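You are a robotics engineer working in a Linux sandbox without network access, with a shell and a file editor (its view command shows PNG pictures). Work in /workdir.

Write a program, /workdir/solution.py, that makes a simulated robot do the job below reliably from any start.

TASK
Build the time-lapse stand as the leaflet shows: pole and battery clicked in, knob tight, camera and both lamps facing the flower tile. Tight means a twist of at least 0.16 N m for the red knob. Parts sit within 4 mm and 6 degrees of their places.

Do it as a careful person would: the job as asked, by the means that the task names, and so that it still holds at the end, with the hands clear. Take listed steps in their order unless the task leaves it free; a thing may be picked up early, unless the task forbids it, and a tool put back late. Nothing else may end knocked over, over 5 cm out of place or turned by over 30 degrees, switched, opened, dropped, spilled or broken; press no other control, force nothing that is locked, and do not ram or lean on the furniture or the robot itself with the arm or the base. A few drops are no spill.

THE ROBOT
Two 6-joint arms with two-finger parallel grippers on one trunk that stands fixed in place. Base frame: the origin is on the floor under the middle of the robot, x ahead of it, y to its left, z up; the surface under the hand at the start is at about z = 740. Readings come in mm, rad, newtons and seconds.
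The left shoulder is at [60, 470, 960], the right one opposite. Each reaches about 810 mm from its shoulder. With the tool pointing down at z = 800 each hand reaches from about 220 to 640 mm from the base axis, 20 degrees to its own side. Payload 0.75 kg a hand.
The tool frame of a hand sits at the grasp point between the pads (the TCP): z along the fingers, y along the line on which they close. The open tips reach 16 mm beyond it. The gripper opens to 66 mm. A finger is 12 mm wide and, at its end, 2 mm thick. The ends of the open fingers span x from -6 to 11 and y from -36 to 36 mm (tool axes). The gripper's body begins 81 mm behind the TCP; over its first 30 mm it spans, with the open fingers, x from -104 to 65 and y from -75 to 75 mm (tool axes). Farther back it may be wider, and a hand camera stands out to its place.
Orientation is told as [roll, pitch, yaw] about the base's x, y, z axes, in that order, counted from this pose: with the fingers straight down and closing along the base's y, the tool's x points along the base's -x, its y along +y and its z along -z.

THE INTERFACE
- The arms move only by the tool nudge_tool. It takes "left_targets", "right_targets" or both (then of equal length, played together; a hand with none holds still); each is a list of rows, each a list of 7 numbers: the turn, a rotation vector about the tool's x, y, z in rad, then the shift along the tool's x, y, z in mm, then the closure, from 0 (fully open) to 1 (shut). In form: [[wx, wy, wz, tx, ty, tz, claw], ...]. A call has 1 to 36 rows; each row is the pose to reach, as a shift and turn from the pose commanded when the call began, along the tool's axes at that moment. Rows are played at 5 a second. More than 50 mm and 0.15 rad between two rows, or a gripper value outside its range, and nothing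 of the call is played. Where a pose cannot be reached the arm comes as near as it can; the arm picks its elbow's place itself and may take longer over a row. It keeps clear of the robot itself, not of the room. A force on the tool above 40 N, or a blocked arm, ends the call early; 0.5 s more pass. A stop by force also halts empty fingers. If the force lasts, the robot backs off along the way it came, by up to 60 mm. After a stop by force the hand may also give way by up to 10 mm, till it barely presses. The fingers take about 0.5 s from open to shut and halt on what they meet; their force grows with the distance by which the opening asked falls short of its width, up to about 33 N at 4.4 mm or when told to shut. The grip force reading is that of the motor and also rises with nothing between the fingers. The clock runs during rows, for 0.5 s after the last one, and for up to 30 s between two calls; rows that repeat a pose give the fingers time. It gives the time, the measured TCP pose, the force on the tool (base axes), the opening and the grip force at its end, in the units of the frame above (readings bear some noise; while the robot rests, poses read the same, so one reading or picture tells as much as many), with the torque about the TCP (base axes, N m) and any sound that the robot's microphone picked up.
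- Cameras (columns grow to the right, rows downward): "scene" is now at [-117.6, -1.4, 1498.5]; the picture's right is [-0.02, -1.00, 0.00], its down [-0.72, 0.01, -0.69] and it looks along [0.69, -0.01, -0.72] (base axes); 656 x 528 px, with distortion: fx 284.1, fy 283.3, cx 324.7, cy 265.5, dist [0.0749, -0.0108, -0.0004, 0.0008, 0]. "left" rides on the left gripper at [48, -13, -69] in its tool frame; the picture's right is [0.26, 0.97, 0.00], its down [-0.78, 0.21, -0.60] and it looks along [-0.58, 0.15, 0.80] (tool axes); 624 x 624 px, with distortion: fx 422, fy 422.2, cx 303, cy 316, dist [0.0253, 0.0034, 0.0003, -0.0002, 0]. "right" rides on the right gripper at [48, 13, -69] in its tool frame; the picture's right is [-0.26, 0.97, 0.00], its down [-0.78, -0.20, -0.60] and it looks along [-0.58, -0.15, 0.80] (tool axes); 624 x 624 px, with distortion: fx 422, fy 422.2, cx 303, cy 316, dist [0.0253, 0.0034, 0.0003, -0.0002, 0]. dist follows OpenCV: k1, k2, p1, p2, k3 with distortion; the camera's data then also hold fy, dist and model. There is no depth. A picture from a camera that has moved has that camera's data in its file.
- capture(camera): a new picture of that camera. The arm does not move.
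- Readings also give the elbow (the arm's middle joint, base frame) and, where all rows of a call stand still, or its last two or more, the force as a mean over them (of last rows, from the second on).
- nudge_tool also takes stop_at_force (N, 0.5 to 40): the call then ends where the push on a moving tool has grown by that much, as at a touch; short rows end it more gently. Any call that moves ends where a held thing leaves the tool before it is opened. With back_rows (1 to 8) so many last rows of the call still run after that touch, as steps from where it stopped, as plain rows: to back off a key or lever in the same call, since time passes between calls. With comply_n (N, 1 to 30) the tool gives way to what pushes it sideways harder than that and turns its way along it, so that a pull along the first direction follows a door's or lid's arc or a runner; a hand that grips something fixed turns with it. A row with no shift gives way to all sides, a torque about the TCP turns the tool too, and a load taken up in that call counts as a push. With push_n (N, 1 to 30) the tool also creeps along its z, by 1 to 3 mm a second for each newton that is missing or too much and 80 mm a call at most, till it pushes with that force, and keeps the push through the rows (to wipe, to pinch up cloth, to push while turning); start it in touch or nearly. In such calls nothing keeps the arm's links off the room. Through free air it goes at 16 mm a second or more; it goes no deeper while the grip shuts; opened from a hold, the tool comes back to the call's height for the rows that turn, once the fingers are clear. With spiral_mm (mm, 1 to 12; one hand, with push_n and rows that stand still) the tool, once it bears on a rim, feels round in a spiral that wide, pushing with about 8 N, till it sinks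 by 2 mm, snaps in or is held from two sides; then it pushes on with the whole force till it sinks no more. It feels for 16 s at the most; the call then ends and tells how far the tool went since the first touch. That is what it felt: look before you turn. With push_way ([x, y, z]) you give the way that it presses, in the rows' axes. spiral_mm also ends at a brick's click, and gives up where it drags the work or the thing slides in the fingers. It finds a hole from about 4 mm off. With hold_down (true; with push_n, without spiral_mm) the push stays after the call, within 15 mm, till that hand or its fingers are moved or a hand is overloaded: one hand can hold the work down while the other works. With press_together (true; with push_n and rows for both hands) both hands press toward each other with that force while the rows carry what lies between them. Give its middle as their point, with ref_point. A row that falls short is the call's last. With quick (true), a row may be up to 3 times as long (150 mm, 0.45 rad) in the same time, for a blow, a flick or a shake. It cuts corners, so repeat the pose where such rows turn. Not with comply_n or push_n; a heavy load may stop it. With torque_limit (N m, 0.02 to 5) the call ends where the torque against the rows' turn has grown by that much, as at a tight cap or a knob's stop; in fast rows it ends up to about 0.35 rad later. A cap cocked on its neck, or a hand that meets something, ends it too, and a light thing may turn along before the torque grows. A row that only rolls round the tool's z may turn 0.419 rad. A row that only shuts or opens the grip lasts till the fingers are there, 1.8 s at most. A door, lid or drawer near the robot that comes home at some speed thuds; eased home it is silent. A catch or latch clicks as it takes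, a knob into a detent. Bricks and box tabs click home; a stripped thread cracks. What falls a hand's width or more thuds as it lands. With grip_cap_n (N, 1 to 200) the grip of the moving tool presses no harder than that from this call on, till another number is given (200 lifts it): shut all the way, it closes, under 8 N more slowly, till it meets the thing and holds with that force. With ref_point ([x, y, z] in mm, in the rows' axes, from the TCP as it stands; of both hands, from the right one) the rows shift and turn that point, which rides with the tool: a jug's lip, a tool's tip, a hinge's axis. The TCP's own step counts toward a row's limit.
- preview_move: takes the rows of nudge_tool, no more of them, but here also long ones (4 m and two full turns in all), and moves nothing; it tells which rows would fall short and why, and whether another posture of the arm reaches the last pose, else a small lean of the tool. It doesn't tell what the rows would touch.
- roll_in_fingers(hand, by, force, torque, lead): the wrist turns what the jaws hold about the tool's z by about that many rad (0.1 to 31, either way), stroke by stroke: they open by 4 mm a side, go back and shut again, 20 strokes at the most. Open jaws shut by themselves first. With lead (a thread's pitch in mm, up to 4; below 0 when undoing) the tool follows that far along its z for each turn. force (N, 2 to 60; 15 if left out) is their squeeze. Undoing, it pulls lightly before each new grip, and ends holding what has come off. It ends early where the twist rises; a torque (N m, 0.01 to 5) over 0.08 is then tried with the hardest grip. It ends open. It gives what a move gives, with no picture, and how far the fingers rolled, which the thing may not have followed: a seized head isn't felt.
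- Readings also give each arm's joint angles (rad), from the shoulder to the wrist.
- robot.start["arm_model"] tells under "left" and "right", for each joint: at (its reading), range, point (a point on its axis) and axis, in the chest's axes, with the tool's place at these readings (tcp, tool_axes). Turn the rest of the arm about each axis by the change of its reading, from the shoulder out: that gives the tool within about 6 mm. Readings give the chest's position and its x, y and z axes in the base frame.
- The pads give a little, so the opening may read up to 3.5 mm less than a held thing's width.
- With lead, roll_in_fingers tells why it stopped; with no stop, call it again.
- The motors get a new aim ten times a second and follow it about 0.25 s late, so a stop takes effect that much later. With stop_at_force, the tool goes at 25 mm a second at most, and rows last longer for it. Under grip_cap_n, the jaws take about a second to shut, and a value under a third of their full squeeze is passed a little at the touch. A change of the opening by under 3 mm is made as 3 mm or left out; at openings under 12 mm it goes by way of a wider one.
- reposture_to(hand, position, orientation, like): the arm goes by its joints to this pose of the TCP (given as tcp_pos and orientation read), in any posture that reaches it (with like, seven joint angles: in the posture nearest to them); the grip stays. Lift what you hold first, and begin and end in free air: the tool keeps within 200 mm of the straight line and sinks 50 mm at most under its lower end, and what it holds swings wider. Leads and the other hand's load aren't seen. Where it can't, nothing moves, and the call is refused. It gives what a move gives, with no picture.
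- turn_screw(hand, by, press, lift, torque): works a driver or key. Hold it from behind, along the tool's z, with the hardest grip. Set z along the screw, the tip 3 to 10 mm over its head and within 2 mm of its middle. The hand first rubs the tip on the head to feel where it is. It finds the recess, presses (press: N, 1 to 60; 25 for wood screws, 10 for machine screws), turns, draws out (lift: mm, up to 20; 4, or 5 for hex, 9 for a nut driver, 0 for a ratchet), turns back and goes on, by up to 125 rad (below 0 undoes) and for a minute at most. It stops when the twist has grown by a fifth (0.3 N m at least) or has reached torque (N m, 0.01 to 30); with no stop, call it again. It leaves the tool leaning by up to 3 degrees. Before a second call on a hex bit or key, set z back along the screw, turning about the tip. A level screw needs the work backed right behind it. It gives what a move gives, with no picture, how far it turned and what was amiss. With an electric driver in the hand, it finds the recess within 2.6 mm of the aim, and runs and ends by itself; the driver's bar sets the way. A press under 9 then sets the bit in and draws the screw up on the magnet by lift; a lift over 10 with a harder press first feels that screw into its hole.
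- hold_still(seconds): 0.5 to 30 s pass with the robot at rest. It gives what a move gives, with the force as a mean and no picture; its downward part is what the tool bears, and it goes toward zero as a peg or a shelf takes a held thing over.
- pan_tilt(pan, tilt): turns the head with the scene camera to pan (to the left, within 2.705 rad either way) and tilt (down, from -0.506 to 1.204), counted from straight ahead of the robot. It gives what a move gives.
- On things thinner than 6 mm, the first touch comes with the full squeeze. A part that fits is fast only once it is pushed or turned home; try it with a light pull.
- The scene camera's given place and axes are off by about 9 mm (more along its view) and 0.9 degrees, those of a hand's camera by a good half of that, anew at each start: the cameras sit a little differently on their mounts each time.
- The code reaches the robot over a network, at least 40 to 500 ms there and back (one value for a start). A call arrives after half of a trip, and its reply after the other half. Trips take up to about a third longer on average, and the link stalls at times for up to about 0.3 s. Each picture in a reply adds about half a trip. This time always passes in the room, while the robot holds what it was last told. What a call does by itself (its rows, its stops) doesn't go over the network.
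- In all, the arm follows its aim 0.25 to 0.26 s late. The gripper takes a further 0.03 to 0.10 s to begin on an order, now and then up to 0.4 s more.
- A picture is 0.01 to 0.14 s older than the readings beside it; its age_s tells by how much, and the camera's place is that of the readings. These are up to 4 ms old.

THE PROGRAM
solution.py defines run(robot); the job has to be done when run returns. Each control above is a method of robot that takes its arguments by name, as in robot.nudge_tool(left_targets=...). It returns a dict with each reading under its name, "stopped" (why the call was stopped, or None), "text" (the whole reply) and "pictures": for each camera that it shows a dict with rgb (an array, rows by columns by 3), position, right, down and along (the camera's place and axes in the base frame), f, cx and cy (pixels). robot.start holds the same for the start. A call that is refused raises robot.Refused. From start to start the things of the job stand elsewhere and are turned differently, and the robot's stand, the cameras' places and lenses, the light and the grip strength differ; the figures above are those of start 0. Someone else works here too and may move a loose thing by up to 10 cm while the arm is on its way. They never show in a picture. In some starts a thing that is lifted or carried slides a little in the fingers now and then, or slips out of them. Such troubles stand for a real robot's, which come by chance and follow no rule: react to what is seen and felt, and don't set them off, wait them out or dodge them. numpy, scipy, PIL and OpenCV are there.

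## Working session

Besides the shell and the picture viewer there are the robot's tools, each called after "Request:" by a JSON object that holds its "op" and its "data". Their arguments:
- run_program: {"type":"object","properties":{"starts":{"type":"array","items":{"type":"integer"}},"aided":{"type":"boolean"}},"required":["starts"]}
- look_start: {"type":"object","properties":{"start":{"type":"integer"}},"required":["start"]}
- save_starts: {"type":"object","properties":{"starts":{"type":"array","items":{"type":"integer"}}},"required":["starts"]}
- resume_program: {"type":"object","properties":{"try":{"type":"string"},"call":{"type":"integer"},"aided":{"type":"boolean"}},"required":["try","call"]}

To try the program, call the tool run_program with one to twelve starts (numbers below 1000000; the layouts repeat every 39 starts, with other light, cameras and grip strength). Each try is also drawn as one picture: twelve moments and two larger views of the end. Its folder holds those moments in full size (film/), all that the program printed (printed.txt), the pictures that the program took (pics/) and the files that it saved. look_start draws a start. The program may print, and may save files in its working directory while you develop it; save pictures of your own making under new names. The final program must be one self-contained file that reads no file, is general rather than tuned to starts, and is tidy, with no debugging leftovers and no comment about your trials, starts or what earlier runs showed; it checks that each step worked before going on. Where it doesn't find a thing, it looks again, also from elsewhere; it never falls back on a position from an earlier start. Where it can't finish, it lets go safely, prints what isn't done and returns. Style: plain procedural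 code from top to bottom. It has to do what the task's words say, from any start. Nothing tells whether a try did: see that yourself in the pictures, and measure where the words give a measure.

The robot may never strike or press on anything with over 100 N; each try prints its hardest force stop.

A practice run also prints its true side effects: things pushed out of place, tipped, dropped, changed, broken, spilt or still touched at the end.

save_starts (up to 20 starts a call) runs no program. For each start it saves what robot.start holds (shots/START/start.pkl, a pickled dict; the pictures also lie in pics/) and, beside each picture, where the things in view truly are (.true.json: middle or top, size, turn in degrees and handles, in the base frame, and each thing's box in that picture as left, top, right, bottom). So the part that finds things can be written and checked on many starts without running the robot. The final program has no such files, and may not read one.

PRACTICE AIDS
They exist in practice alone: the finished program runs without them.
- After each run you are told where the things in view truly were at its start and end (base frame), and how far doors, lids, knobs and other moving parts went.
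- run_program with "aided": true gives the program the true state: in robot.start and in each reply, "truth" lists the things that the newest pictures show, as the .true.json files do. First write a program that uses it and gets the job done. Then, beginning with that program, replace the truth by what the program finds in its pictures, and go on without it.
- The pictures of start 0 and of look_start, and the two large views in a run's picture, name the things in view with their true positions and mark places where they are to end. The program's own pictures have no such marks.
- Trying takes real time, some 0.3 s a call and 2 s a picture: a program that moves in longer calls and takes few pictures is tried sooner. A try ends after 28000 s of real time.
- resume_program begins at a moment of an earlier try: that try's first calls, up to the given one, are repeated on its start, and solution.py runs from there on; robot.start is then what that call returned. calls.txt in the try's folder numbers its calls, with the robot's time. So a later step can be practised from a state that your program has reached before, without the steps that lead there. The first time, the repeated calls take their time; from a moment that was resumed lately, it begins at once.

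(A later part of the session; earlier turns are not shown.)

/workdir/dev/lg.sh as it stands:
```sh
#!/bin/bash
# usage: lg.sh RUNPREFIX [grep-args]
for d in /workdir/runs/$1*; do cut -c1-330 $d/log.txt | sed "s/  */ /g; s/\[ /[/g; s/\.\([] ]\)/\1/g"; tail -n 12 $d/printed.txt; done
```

```bash
cd /workdir; dev/lg.sh 044 | cut -c1-250 | grep -v "holder\|closed"
```

```text
[532] hover 4 [-0.1 0 0.3 -0.6 0.2 -0.3]
[533] sunk [-0.4 0.3 -1.1 0.5 1.6 -3.1] [3.6 1.1 5 ]
[536] stroke 2 118.82 [-0.9 1.1 -1 ] [-4.6 -6.1 7.7] [0.08, -0.05, 0.17] 32.7
[540] checkpoint on
[543] seen knob 0.9 82 [-0 0 -0 -1.2 0.6 -0.1]
[549] 0 right 22.0 height 7.1 10.0
[550] stroke 2 120.07 [-0.4 1.7 -0.4] [-7.6 -10.9 -3.5] [0.23, -0.05, 0.13] 33.1
[554] [{'name': 'red knob', 'centre': [473.0, -70.0, 943.0], 'size': [39.0, 34.0, 25.0], 'yaw': 90.0, 'tilt': 0, 'foot_top_z': [931.0, 956.0]}]
[557] seen knob 0.9 83 [0 -0 0.1 -0.6 0.8 0.9]
[564] 1 right 22.0 height 6.1 9.9
[565] stroke 2 119.99 [0.8 -1 -0.3] [-6.7 -10.8 -2.6] [0.32, -0.11, 0.13] 33.1
[572] seen knob 0.9 83 [-0 -0 0.3 -0.3 -0.9 0.6]
[579] 2 right 22.0 height 5.7 10.6
[580] stroke 2 120.59 [0.6 -0.8 -0.4] [-9 -14.2 -5.1] [0.34, -0.08, 0.13] 33.1
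[587] seen knob 0.9 84 [0 0 0.1 -0.6 -0.9 1.2]
[595] 3 right 22.0 height 4.7 13.0
[596] stroke 2 120.23 [0.4 -0 -0.6] [-9.1 -12.9 -3 ] [0.37, -0.03, 0.12] 32.9
[603] seen knob 0.91 83 [0.1 -0 -0 -0.4 -0.4 2 ]
[611] 4 right 22.0 height 3.6 9.9
[612] stroke 2 119.67 [-1.2 1.5 -0.6] [-8.3 -10.6 -3.3] [0.2, 0.04, 0.13] 33.1
[619] seen knob 0.91 83 [0.1 0 0.1 -0.9 0.5 1.3]
[625] 5 right 22.0 height 3.8 12.8
[626] stroke 2 120.44 [0.5 -1 -0.4] [-9.4 -13.2 -3.2] [0.3, 0.0, 0.15] 32.9
[633] seen knob 0.91 82 [0.1 0 -0.2 -0.9 -1.1 2.1]
[640] 6 right 22.0 height 2.5 12.7
[641] stroke 2 119.82 [0.1 1 -0.6] [-9.8 -12.7 -4.4] [0.11, -0.04, 0.15] 32.9
[648] seen knob 0.91 83 [-0 0 0.2 -0.5 0.2 -0 ]
[658] 7 right 22.0 height 4.4 10.5
[659] stroke 2 119.78 [-0.1 -0.4 -0.4] [-8.3 -12.4 -4.1] [0.26, 0.03, 0.11] 33.1
[666] seen knob 0.91 83 [0 -0 0 -0.9 -0.5 1.2]
[674] 8 right 22.0 height 2.6 13.0
[675] stroke 2 119.93 [0.2 0.4 -0.2] [-8.8 -12.4 -4.6] [0.35, -0.09, 0.19] 32.9
[682] seen knob 0.9 83 [0 -0 0.2 -0.2 -0.3 1.5]
[691] 9 right 22.0 height 2.2 13.0
[692] stroke 2 120.14 [0 0.4 -0.6] [-10.3 -13.2 -2.3] [0.25, -0.03, 0.14] 32.9
[699] seen knob 0.9 81 [0 0 0.1 -0.8 -0.1 0.4]
[707] 10 right 22.0 height 2.5 10.4
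[708] stroke 2 119.4 [-0.1 1.1 -0.2] [-8.5 -10.4 -4.3] [0.28, -0.03, 0.14] 33.1
[715] seen knob 0.91 82 [0.1 -0 -0.2 -0.3 0.6 1.9]
[721] 11 right 22.0 height 1.0 10.0
[722] stroke 2 120.34 [0.2 0.2 -0.6] [-9.1 -13.4 -6.9] [0.32, -0.14, 0.13] 33.1
[729] seen knob 0.9 82 [0.1 0 -0.1 -0.7 -0.1 2.2]
[737] 12 right 22.0 height 0.1 9.2
[738] stroke 2 119.95 [0.4 -0.4 -0.6] [-5.6 -8 -4.8] [0.1, 0.01, 0.09] 32.9
[745] seen knob 0.91 83 [0.1 0 -0 -0.4 -0.6 2 ]
[752] 13 right 22.0 height -0.0 10.2
[753] stroke 2 120.27 [0 -0.4 -0.5] [-8.6 -12.3 -2.9] [0.34, -0.04, 0.13] 33.1
[760] seen knob 0.91 84 [0.1 0 0.3 -0.9 -0.4 1.9]
[768] 14 right 22.0 height -0.3 12.7
[769] stroke 2 119.84 [0.2 -0.7 -0.4] [-7.8 -10.8 -4.9] [0.27, -0.02, 0.12] 33.1
[776] seen knob 0.91 84 [0 0 0.2 -0.9 -1 1.3]
[783] 15 right 22.0 height -0.1 9.8
[784] stroke 2 120.19 [-0.3 0.9 -0.5] [-8.3 -11.2 -2.4] [0.33, 0.0, 0.14] 33.1
[791] seen knob 0.92 83 [0 -0 0.1 -0.2 0.4 1.4]
[799] 16 right 22.0 height -0.6 10.1
[800] stroke 2 118.41 [0.1 -0.7 0.1] [-8.8 -12.2 -3.6] [0.16, -0.04, 0.46] 33.4
[807] seen knob 0.92 83 [0 -0 1.8 -0.9 -0.9 1.9]
[815] 17 right 22.0 height -1.5 9.7
[816] nudge_tool {'torque_limit': 0.3} | stopped in row 3 (right hand): the torque grew by the amount asked; 
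[816] stroke 2 6.77 [-0.3 0.2 -0.1] [-6.4 -4.8 -4.8] [0.11, -0.25, -0.05] 33.6
[820] [{'name': 'red knob', 'centre': [473.0, -70.0, 937.0], 'size': [39.0, 34.0, 25.0], 'yaw': -30.0, 'tilt': 0, 'foot_top_z': [924.0, 949.0]}]
[823] seen knob 0.91 83 [0.1 -0 2.1 -0.4 0.4 2.2]
[828] 18 right 22.0 height -2.1 12.4
[829] nudge_tool {'torque_limit': 0.3} | stopped in row 24 (right hand): the held thing left the tool; 
[829] stroke 2 120.16 [26.6 -26.4 2.7] [6.2 6.9 7.8] [-0.2, 0.18, -0.04] 4.4
[836] seen knob 0.88 79 [-0.1 -0 -2.5 -1.2 -11.2 0.2]
[843] 19 right 22.0 height -0.3 10.0
[844] nudge_tool {'torque_limit': 0.3} | stopped in row 3 (right hand): the torque grew by the amount asked; 
[844] stroke 2 2.69 [-0.1 0 0 ] [-6.3 -5.2 -1.2] [0.11, -0.21, -0.05] 33.8
[848] [{'name': 'red knob', 'centre': [473.0, -81.0, 937.0], 'size': [39.0, 34.0, 25.0], 'yaw': -33.0, 'tilt': 0, 'foot_top_z': [924.0, 949.0]}]
[849] [{'name': 'red knob', 'centre': [473.0, -81.0, 937.0], 'size': [39.0, 34.0, 25.0], 'yaw': -33.0, 'tilt': 0, 'foot_top_z': [924.0, 949.0]}]
[849] checkpoint tight
```

```bash
cd /workdir; ls; ls src dev; wc -l src/*; cat solution.py
```

```text
dev
pics
runs
shots
solution.py
src
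start0
dev:
__pycache__
armerr.py
armfit.py
build.py
calall.py
calib.py
colstat.py
data.py
ed.py
ex.py
findall.py
fitbase.py
fitfing.py
fitfing2.py
fitfing3.py
fitparts.py
fric.py
fric2.py
fric3.py
goals.py
kin.py
lay.py
lg.sh
lm.py
mods.py
mont.py
par.sh
pics.py
plan1.py
plot.py
show.py
sol.py
tune.py
vis.py
walk1.py
wrap.py

src:
10_geometry.py
20_shapes.py
30_arms.py
40_paths.py
50_vision.py
60_finding.py
62_calibrate.py
64_survey.py
66_tracking.py
70_planning.py
72_places.py
80_handling.py
85_walking.py
87_screwing.py
90_steps.py
  111 src/10_geometry.py
  161 src/20_shapes.py
  194 src/30_arms.py
  143 src/40_paths.py
  214 src/50_vision.py
  277 src/60_finding.py
   50 src/62_calibrate.py
  134 src/64_survey.py
   89 src/66_tracking.py
  162 src/70_planning.py
   83 src/72_places.py
  222 src/80_handling.py
  123 src/85_walking.py
   35 src/87_screwing.py
   77 src/90_steps.py
 2075 total
import sys; sys.path.insert(0,'/workdir/dev')
from wrap import *
def run(robot):
    restore(robot,'/workdir/runs/043_start1/ck_knob.pkl')
    t=named('knob'); arm=job.arms[1]; rim=job.rim; boom=named('boom')
    hover(arm,rim)
    push_down(arm,2,2); trace('sunk',untwist(inv(rim)@t.pose),arm.force)
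    relax(arm)
    stroke(arm,t,2,2.0); M=t.pose; ease(arm); let_go(arm); t.pose=M; t.seat=boom
    checkpoint('on')
    tight=0
    for k in range(30):
        arm,g,lobes=best_stroke(t)
        set_opening(arm,OPEN,grip_cap_n=12)
        arm.grip=close_on(arm,t,g); 
        log(k,arm.name,np.degrees(np.pi-tilt(grasps_of(t).poses[g])).round(),'height',(t.pose[2,3]-boom.pose[2,3]-24).round(1),job.reading[arm.name+'_gripper_force'])
        r=stroke(arm,t,lobes); ease(arm); let_go(arm)
        if k==0 or r: log([x for x in job.robot.truth if 'knob' in x['name']])
        tight+=r
        if tight==2: break
    snapshot(arm); log([x for x in job.robot.truth if 'knob' in x['name']])
    checkpoint('tight')
```

```bash
cd /workdir; cat src/00* src/10_geometry.py src/20_shapes.py src/30_arms.py 2>/dev/null
```

```text
"""Builds the time-lapse stand in the order of the leaflet.

The hand cameras find each thing by its colour and measure it by fitting the edges of a shape model.
A planner chooses arms, grasps and, where one grasp will not do, places to put a part down in between.
Lengths are in mm and angles in rad. A pose is a 4 x 4 matrix.
"""
import cv2
import numpy as np
from scipy.optimize import least_squares
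from scipy.spatial.transform import Rotation

TABLE = 740.0
X, Y, Z = np.eye(3)
EYE = np.eye(4)


class Trouble(Exception):
    """A step that could not be carried out."""


class Record:
    """Named values."""

    def __init__(self, **values):
        vars(self).update(values)


job = Record()


def trace(*values):
    job.robot.trace(*values)


# ---------------------------------------------------------------- geometry

def shift(p):
    p = np.asarray(p, float)
    M = np.tile(EYE, p.shape[:-1] + (1, 1))
    M[..., :3, 3] = p
    return M


def turn(axis, angle=1.0):
    v = np.asarray(axis, float) * np.asarray(angle, float)[..., None]
    M = np.tile(EYE, v.shape[:-1] + (1, 1))
    M[..., :3, :3] = Rotation.from_rotvec(v.reshape(-1, 3)).as_matrix().reshape(v.shape[:-1] + (3, 3))
    return M


def inv(M):
    N = M.copy()
    N[..., :3, :3] = M[..., :3, :3].swapaxes(-1, -2)
    N[..., :3, 3:] = -N[..., :3, :3] @ M[..., :3, 3:]
    return N


def apply(M, P):
    if np.ndim(P) == 1:
        return M[..., :3, :3] @ P + M[..., :3, 3]
    return P @ M[..., :3, :3].swapaxes(-1, -2) + M[..., None, :3, 3]


def norm(v):
    return np.linalg.norm(v, axis=-1)


def unit(v):
    return v / np.maximum(norm(v), 1e-9)[..., None]


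def rotvec(M):
    return Rotation.from_matrix(M[..., :3, :3].reshape(-1, 3, 3)).as_rotvec().reshape(M.shape[:-2] + (3,))


def twist(x, centre=np.zeros(3)):
    """The motion that turns by x[:3] about centre and shifts by x[3:]."""
    return shift(centre + x[..., 3:]) @ turn(x[..., :3]) @ shift(-centre)


def untwist(M, centre=np.zeros(3)):
    return np.concatenate([rotvec(M), apply(M, centre) - centre], -1)


def between(A, B, count):
    """Poses on the straight way from A to B, without A."""
    x = untwist(B @ inv(A), A[:3, 3])
    return twist(np.linspace(0, 1, count + 1)[1:, None] * x, A[:3, 3]) @ A


def level(angle):
    return np.array([np.cos(angle), np.sin(angle), 0])


def heading(M):
    return np.arctan2(M[..., 1, 0], M[..., 0, 0])


def tilt(M):
    return np.arccos(np.clip(M[..., 2, 2], -1, 1))


def grid(*axes):
    return np.stack(np.meshgrid(*axes, indexing='ij'), -1).reshape(-1, len(axes))


def some(items, count):
    """At most count of the items, evenly spread."""
    return items[np.linspace(0, len(items) - 1, min(count, len(items))).astype(int)]


# ---------------------------------------------------------------- shape models

def prism(outline, z0, z1, colour, top=None, at=EYE, radius=0.0, smooth=False, solid=True, drawn=True):
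    """A convex solid, as a list of one. radius rounds its edges; one that is not solid is a hole or a print."""
    rings = apply(at, np.array([np.c_[outline, [z0] * len(outline)],
                                np.c_[outline if top is None else top, [z1] * len(outline)]], float))
    sides = unit(np.cross(np.roll(rings[0], -1, 0) - rings[0], rings[1] - rings[0]))
    normals = np.r_[sides, [-at[:3, 2], at[:3, 2]]]
    planes = np.c_[normals, (normals * np.r_[rings[0], rings[:, 0]]).sum(1)]
    return [Record(rings=rings, planes=planes, colour=colour, radius=radius, smooth=smooth, solid=solid,
                            drawn=drawn)]


def rectangle(x0, x1, y0, y1):
    y0, y1 = sorted((y0, y1))
    return [(x0, y0), (x1, y0), (x1, y1), (x0, y1)]


def box(x, y, length, width, z0, z1, colour, **more):
    return prism(rectangle(x - length / 2, x + length / 2, y - width / 2, y + width / 2), z0, z1, colour, **more)


def socket(x, y, length, width, wall, z0, z1, colour):
    return [solid for side in (-1, 1) for solid in
            box(x + side * (length + wall) / 2, y, wall, width + 2 * wall, z0, z1, colour)
            + box(x, y + side * (width + wall) / 2, length, wall, z0, z1, colour)]


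def cylinder(x, y, r, z0, z1, colour, sides=24, **more):
    a = (np.arange(sides) + 0.5) * 2 * np.pi / sides
    return prism(np.c_[x + r * np.cos(a), y + r * np.sin(a)], z0, z1, colour, smooth=sides > 8, **more)


def outside(shape, P):
    """How far points lie outside a shape, at least; negative inside."""
    return np.maximum.reduceat(P @ shape.planes[:, :3].T - shape.planes[:, 3], shape.first, -1).min(-1)


def hidden(shape, eye, P, pad=0.0):
    """Whether the shape stands between the eye and each point."""
    towards = (P - eye) @ shape.planes[:, :3].T
    t = (shape.planes[:, 3] + pad - shape.planes[:, :3] @ eye) / np.where(np.abs(towards) < 1e-9, 1e-9, towards)
    enters = np.maximum.reduceat(np.where(towards < 0, t, 0), shape.first, 1)
    leaves = np.minimum.reduceat(np.where(towards >= 0, t, 1), shape.first, 1)
    return (np.maximum(enters, 0) < np.minimum(leaves, 1)).any(1)


def edge_points(solid, step):
    """Rows of point, direction, both face normals, rounding, smoothness and solidity along a solid's edges."""
    N = solid.planes[:, :3]
    k = len(N) - 2
    core = solid.rings - solid.radius * np.array(
        [[np.linalg.solve(N[[(j - 1) % k, j, k + end]], np.ones(3)) for j in range(k)] for end in (0, 1)])
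    rows = []
    for j in range(k):
        for a, b, n1, n2, smooth in ((core[0, j], core[0, (j + 1) % k], N[j], N[k], False),
                                     (core[1, j], core[1, (j + 1) % k], N[j], N[k + 1], False),
                                     (core[0, j], core[1, j], N[(j - 1) % k], N[j], solid.smooth)):
            length = norm(b - a)
            count = round(length / step / (1 if length < 80 else 1.6)) or int(solid.smooth and not smooth)
            rows += [np.r_[a + (i + 0.5) / count * (b - a), (b - a) / length, n1 if solid.solid else -n1, n2,
                           solid.radius, smooth, solid.solid] for i in range(count)]
    return rows


def make_shape(solids, step=2.5):
    """Joins solids into a shape: its planes, points on its edges, and coloured points inside it and on it."""
    full = [s for s in solids if s.solid]
    shape = Record(solids=full, planes=np.vstack([s.planes for s in full]),
                   first=np.cumsum([0] + [len(s.planes) for s in full[:-1]]),
                   corners=np.vstack([s.rings.reshape(-1, 3) for s in full]))
    shape.middle = (shape.corners.min(0) + shape.corners.max(0)) / 2
    shape.half = shape.corners.max(0) - shape.middle

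    rows = np.array([row for s in solids if s.drawn for row in edge_points(s, step)])
    n1, n2, radius = rows[:, 6:9], rows[:, 9:12], rows[:, 12]
    cosine = (n1 * n2).sum(1)
    sharp = rows[:, :3] + (radius / (1 + cosine))[:, None] * (n1 + n2)
    a, b, c = [outside(shape, sharp + 0.12 * (u * n1 + v * n2)) < 0 for u, v in ((1, -1), (-1, 1), (1, 1))]
    square = np.abs(cosine) < 0.1
    hollow = square & c & (a ^ b) & (radius == 0)
    n1[hollow & a] *= -1
    n2[hollow & b] *= -1
    keep = (rows[:, 14] == 0) | hollow | ~np.where(square, a | b | c, c)
    shape.points, shape.along, shape.n1, shape.n2 = np.split(rows[keep, :12], 4, 1)
    shape.radius, shape.smooth, shape.hollow = radius[keep], rows[keep, 13] > 0, hollow[keep]

    cells = shape.middle + (2 * np.random.default_rng(0).random((9000, 3)) - 1) * shape.half
    depth = np.maximum.reduceat(cells @ shape.planes[:, :3].T - shape.planes[:, 3], shape.first, 1)
    colours = np.array([s.colour for s in full])[depth.argmin(1)]
    filling = [(c, cells[(colours == c) & (depth.min(1) < -1)]) for c in set(colours) - {NONE}]
    total = sum(len(P) ** 0.5 for c, P in filling)
    shape.filling = [(c, P[:int(90 * len(P) ** 0.5 / total) + 1]) for c, P in filling if len(P)]
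    shape.colour = max(filling, key=lambda f: len(f[1]))[0]

    inside = np.flatnonzero(depth.min(1) < 0)
    owners = [full[i] for i in depth.argmin(1)[inside]]
    faces = np.array([s.planes[(s.planes @ np.r_[p, -1]).argmax()] for s, p in zip(owners, cells[inside])])
    skin = cells[inside] - depth.min(1)[inside, None] * faces[:, :3]
    bare = np.flatnonzero(outside(shape, skin + 0.3 * faces[:, :3]) > 0.1)[:260]
    shape.skin, shape.skin_normals, shape.skin_colours = skin[bare], faces[bare, :3], colours[inside][bare]
    return shape


def pole_solids(at):
    return (box(0, 0, 26, 26, 0, 140, METAL, radius=0.8, at=at) + box(0, 0, 16, 16, 137, 163.5, METAL, radius=0.8, at=at)
            + cylinder(0, 0, 3.6, 162, 174, METAL, sides=12, at=at))


DARK, METAL, ORANGE, RED, GREEN, WHITE, WOOD, PAPER, TOP, NONE = range(10)
LAMP_HEAD = shift([0, -9.5, 91]) @ turn(X, 0.44)
LOBES = np.arange(6) * np.pi / 3
BASE = (box(0, 0, 250, 190, 0, 20, DARK, radius=4) + socket(0, -40, 57.3, 57.3, 4.75, 20, 24, METAL)
        + socket(102, -40, 18.5, 18.5, 4.8, 20, 38, METAL) + socket(-102, -40, 18.5, 18.5, 4.8, 20, 38, METAL)
        + socket(0, 65, 26.5, 26.5, 4.8, 20, 46, METAL) + socket(78, 65, 56.5, 26.5, 4.8, 20, 32, ORANGE))
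SHAPES = {
    'base': make_shape(BASE, 3),
    'base with pole': make_shape(BASE + pole_solids(shift([0, 65, 20])), 3),
    'lamp board': make_shape(
        box(0, 0, 190, 240, 0, 6, WOOD) + socket(-45, 70, 26.6, 26.6, 4.8, 6, 20, WOOD)
        + socket(50, 70, 18.6, 18.6, 4.8, 6, 20, WOOD) + socket(50, -10, 18.6, 18.6, 4.8, 6, 20, WOOD), 3),
    'boom board': make_shape(
        box(0, 0, 200, 240, 0, 6, WOOD) + box(30, 70, 10, 40, 6, 17, WOOD) + box(70, 70, 10, 40, 6, 17, WOOD), 3),
    'leaflet': make_shape(
        prism(rectangle(-211, 211, -96, -93), 0, 265, PAPER, top=rectangle(-211, 211, 54, 57))
        + prism(rectangle(-205, 205, -92, 96), 0, 262, NONE, top=rectangle(-205, 205, 57, 70), drawn=False), 4),
    'battery': make_shape(box(0, 0, 56, 26, 0, 36, ORANGE, radius=2), 2),
    'tile': make_shape(box(0, 0, 56, 56, 0, 16, WHITE), 2),
    'lamp': make_shape(
        box(0, 0, 18, 18, 0, 82.3, DARK, radius=1.2) + box(0, 0, 44, 13.7, -16, 16, DARK, radius=2, at=LAMP_HEAD)
        + box(0, -5.4, 41, 3, -14.5, 14.5, NONE, at=LAMP_HEAD, drawn=False)),
    'pole': make_shape(pole_solids(EYE)),
    'boom': make_shape(
        socket(0, 0, 16.7, 16.7, 7.7, 0, 24, DARK) + prism(rectangle(-11, 11, -81, -9.5), 0, 16, DARK, radius=1)
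        + prism(rectangle(-11, 11, 9.5, 66), 0, 9.7, DARK, radius=1) + socket(0, -105, 56.9, 40.9, 4.8, 0, 12, DARK)
        + box(0, -105, 56.9, 40.9, 0, 4.3, DARK) + cylinder(0, -105, 13.4, 4.29, 4.3, DARK, sides=8, solid=False)
        + cylinder(0, 52, 4, 9, 38, METAL, sides=12)),
    'knob': make_shape(
        cylinder(0, 0, 9.3, 0, 12, RED, sides=16) + cylinder(0, 0, 15.8, 11.3, 24.7, RED, radius=1)
        + [s for a in LOBES for s in cylinder(13.7 * np.cos(a), 13.7 * np.sin(a), 5.8, 11.3, 24.7, RED, sides=12,
                                              radius=1)], 2),
    'camera': make_shape(
        box(0, 0, 56, 40, 10, 36, GREEN, radius=3) + cylinder(0, 0, 10.5, 0, 11, DARK)
        + box(0, 0, 50, 34, 27, 36.8, NONE) + box(0, 0, 46, 30, 36.79, 36.8, NONE, solid=False), 2),
    'weight': make_shape(
        cylinder(0, 0, 19, 0, 20, METAL, sides=32) + cylinder(0, 0, 4.6, 19.99, 20, METAL, sides=12, solid=False), 2),
}
FINGER_SHAPES = {}


def finger_shape(opening):
    """Both fingers in the tool's frame."""
    half = round(opening * 2) / 4
    if half not in FINGER_SHAPES:
        FINGER_SHAPES[half] = make_shape([solid for s in (1, -1) for solid in prism(
            rectangle(-22.8, 22.2, s * (half + 5.9), s * (half + 29.9)), -48.6, 15.8, DARK,
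            top=rectangle(-0.5, 9.5, s * half, s * (half + 1.6))) + prism(
            rectangle(-26, 27, s * (half + 6), s * (half + 33)), -64, -44, DARK, drawn=False)], 1.5)
    return FINGER_SHAPES[half]


# ---------------------------------------------------------------- the arms

UPPER_ARM, UPPER_OFFSET, FOREARM, HAND = np.hypot(300, 59.55), np.arctan2(59.55, 300), 300.0, 199.7
LOWEST = np.array([-1.9, -1.2, UPPER_OFFSET + 0.3, -2.3, 0.25, -2.95])
HIGHEST = np.array([1.9, 1.17, 2.85, 2.3, 2.12, 2.95])
# Where friction leaves each joint, from its command, after it has moved down and up its range; what each mm of the
# wrist's reach adds to that; and the joints' stiffness.
LAG = np.array([[1, -14, 25, 4, 7, 3], [-1, -16, 1, -3, -1, -3]]) * 1e-3
LAG_PER_MM = np.array([[0, 78, -42, 0, 0, 0], [0, 24, -23, 0, 0, 0]]) * 1e-6
STIFFNESS = np.array([80, 285, 320, 100, 107, 20]) * 1e3
# Spread of the joints' zero points, the shoulder's pose and the hand's pose.
CALIBRATION_SPREAD = np.r_[[0.012] * 3, [0.044] * 3, [0.005] * 3, 8, 5, 1.5, [0.005] * 3, [1.5] * 3]
OPEN = 66.0


def read_tool(name):
    turned = Rotation.from_euler('xyz', job.reading[name + '_orientation']).as_rotvec()
    return shift(job.reading[name + '_tcp_pos']) @ turn(turned) @ turn(Y, np.pi)


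def camera_pose(picture):
    M = shift(picture['position'])
    M[:3, :3] = Rotation.from_matrix(np.array([picture['right'], picture['down'], picture['along']]).T).as_matrix()
    return M


def make_arm(name, side):
    arm = Record(name=name, side=side, shoulder=np.array([60, 470 * side, 960.0]), errors=np.zeros(18),
                          held=None, grip=None, claw=0.0, sightings=[], doubt=(0.05, 8.0))
    arm.mount = arm.camera = inv(read_tool(name)) @ camera_pose(job.reading['pictures'][name])
    take_reading(arm)
    start_afresh(arm)
    arm.rest = solve(arm, shift([250, 420 * side, 1080]) @ turn(Z, -0.25 * side) @ turn(Y, np.pi))[0]
    return arm


def chain(arm, q):
    """The elbow's place and the tool's pose as the motors tell them."""
    upper = shift(arm.shoulder) @ turn(Z, q[..., 0]) @ turn(Y, q[..., 1]) @ shift([59.55, 0, 300])
    wrist = upper @ turn(Y, q[..., 2]) @ shift(FOREARM * Z) @ turn(Z, q[..., 3]) @ turn(Y, q[..., 4])
    return upper[..., :3, 3], wrist @ turn(Z, q[..., 5]) @ shift(HAND * Z)


def joints_for(arm, M):
    """The joint angles at which the motors tell the pose M, with the wrist bent forwards."""
    w = M[..., :3, 3] - HAND * M[..., :3, 2] - arm.shoulder
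    waist = np.arctan2(w[..., 1], w[..., 0])
    bend = np.arccos(np.clip((norm(w) ** 2 - UPPER_ARM ** 2 - FOREARM ** 2) / (2 * UPPER_ARM * FOREARM), -1, 1))
    lean = (np.arctan2(norm(w[..., :2]), w[..., 2])
            - np.arctan2(FOREARM * np.sin(bend), UPPER_ARM + FOREARM * np.cos(bend)))
    W = turn(Y, -lean - bend) @ turn(Z, -waist) @ M
    return np.stack([waist, lean - UPPER_OFFSET, bend + UPPER_OFFSET, np.arctan2(W[..., 1, 2], W[..., 0, 2]),
                     tilt(W), np.arctan2(W[..., 2, 1], -W[..., 2, 0])], -1)


def tool_pose(arm, q=None, errors=None):
    """Where the tool truly is at these joint readings, by the arm's calibration."""
    errors = arm.errors if errors is None else errors
    told = chain(arm, (arm.q if q is None else q) + errors[:6])[1]
    return twist(errors[6:12], arm.shoulder) @ told @ twist(errors[12:])


def solve(arm, M):
    """The joint readings that put the tool truly at M, and how far they keep from their limits."""
    q = joints_for(arm, inv(twist(arm.errors[6:12], arm.shoulder)) @ M @ inv(twist(arm.errors[12:]))) - arm.errors[:6]
    return q, np.minimum(q - LOWEST, HIGHEST - q).min(-1)


def take_reading(arm):
    arm.q = joints_for(arm, read_tool(arm.name))
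    arm.opening = job.reading[arm.name + '_width']
    arm.force = np.array(job.reading[arm.name + '_wrist_force'])
    if arm.held is not None:
        arm.held.pose = tool_pose(arm) @ arm.grip
        if arm.opening < 5:
            arm.held.last, arm.held.pose, arm.held = arm.held.pose[:3, 3], None, None


def note(reading):
    job.reading = reading
    job.sounds += ' '.join(line for line in reading['text'].splitlines() if line.startswith('heard'))
    for arm in job.arms:
        take_reading(arm)


def send(arm, commands, **options):
    """Plays commanded poses as they are. Returns why the robot stopped early, or None."""
    for start in range(0, len(commands), 36):
        part = commands[start:start + 36]
        rows = np.c_[untwist(inv(arm.command) @ part), [arm.claw] * len(part)]
        note(job.robot.nudge_tool(**{arm.name + '_targets': rows.tolist()}, **options))
        arm.command = part[-1]
        if job.reading['stopped']:
            start_afresh(arm)
            return job.reading['stopped']
    return None


def start_afresh(arm):
    """After a stop the robot takes the measured pose as the commanded one."""
    arm.command, arm.goal, arm.aim = read_tool(arm.name), tool_pose(arm), arm.q
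    arm.way, arm.trim = np.zeros(6), np.zeros(6)


def commands_for(arm, q, way):
    """The poses to command so that the joints, moving this way, come to rest at q in spite of their friction."""
    reach = norm((apply(chain(arm, q)[1], -HAND * Z) - arm.shoulder)[..., :2])[..., None]
    down, up = (LAG[i] + reach * LAG_PER_MM[i] for i in (0, 1))
    return chain(arm, q + arm.trim - (down * (1 - way) + up * (1 + way)) / 2)[1]


def play(arm, path, step=35.0, learn=0.0, start=None, coasting=False, **options):
    """Moves through joint readings, at most step mm a row. In free air it can learn a share of its miss."""
    commands = [arm.command]
    start = arm.aim if start is None else start
    for goal in path:
        for count in range(1, 400):
            q = np.linspace(start, goal, count + 1)
            ways = np.clip(arm.way + (q[1:] - start) / 0.002, -1, 1) * (not coasting)
            poses = commands_for(arm, q[1:], ways)
            moves = untwist(inv(np.r_[commands[-1][None], poses[:-1]]) @ poses)
            if (norm(moves[:, :3]).max() < 0.14 and norm(moves[:, 3:]).max() < 48 and np.abs(q[1] - q[0]).max() < 0.15
                    and norm(np.diff(chain(arm, q)[1][:, :3, 3], axis=0)).max() <= step):
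                break
        commands += list(poses)
        start, arm.way = goal, ways[-1]
    arm.aim = start
    stopped = send(arm, np.array(commands[1:]), **options)
    if not stopped:
        arm.trim = np.clip(arm.trim + learn * (arm.aim - arm.q), -0.03, 0.03)
    return stopped


def glide(arm, *poses, step=15.0, **options):
    """Moves the tool through poses on straight lines."""
    line = []
    for start, M in zip((arm.goal, *poses), poses):
        x = untwist(M @ inv(start), start[:3, 3])
        line += list(between(start, M, int(max(norm(x[3:]) / step, norm(x[:3]) / (0.006 * step))) + 1))
    path, margin = solve(arm, np.array(line))
    if margin.min() < -0.15:
        raise Trouble('the %s arm cannot follow a straight line there' % arm.name)
    arm.goal = poses[-1]
    if play(arm, path, step * 1.5, **options):
        raise Trouble('the %s arm was stopped: %s' % (arm.name, job.reading['stopped']))


def miss_at(arm, M, point):
    """The turn, and the shift of a point of the tool, that would bring the tool to M."""
    now = tool_pose(arm)
    return untwist(M @ inv(now), apply(now, point))


def settle(arm, M, across=0.8, upright=1.5, point=np.zeros(3), back=6 * Z, tries=6):
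    """Comes to M, always from the same side, till a point of the tool is near its place. Gives the miss that is left."""
    for _ in range(tries):
        glide(arm, shift(back) @ M, M, learn=0.7)
        miss = miss_at(arm, M, point)
        if norm(miss[3:5]) < across and abs(miss[5]) < upright and norm(miss[:3]) < across / 70:
            break
    return miss


def set_opening(arm, opening, **options):
    arm.claw = float(np.clip(1 - opening / OPEN, 0, 1))
    return send(arm, arm.command[None], **options)


def relax(arm):
    """Makes the measured pose the commanded one, after a move that the robot has steered by itself."""
    start_afresh(arm)
    position, orientation, like = (job.reading[arm.name + key] for key in ('_tcp_pos', '_orientation', '_joint angles'))
    note(job.robot.reposture_to(hand=arm.name, position=position, orientation=orientation, like=like))
    if job.reading['stopped']:
        start_afresh(arm)
    ease(arm)


def push_down(arm, force, seconds, **options):
    """Lets the tool sink till it pushes lightly, with this force."""
    send(arm, np.array([arm.command] * int(5 * seconds)), push_n=force, push_way=(-arm.command[2, :3]).tolist(),
         **options)


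def bent_by(arm, q, force):
    """The joint angles to aim at so that the tool, held at q, pushes with this force."""
    levers = (chain(arm, q + 1e-5 * np.eye(6))[1] - chain(arm, q)[1])[:, :3, 3] / 1e-5
    return q + levers @ force / STIFFNESS


def ease(arm):
    """Takes the force off the tool where it stands."""
    arm.goal, arm.trim = tool_pose(arm), np.zeros(6)
    play(arm, [arm.q], 10.0, coasting=True)
```

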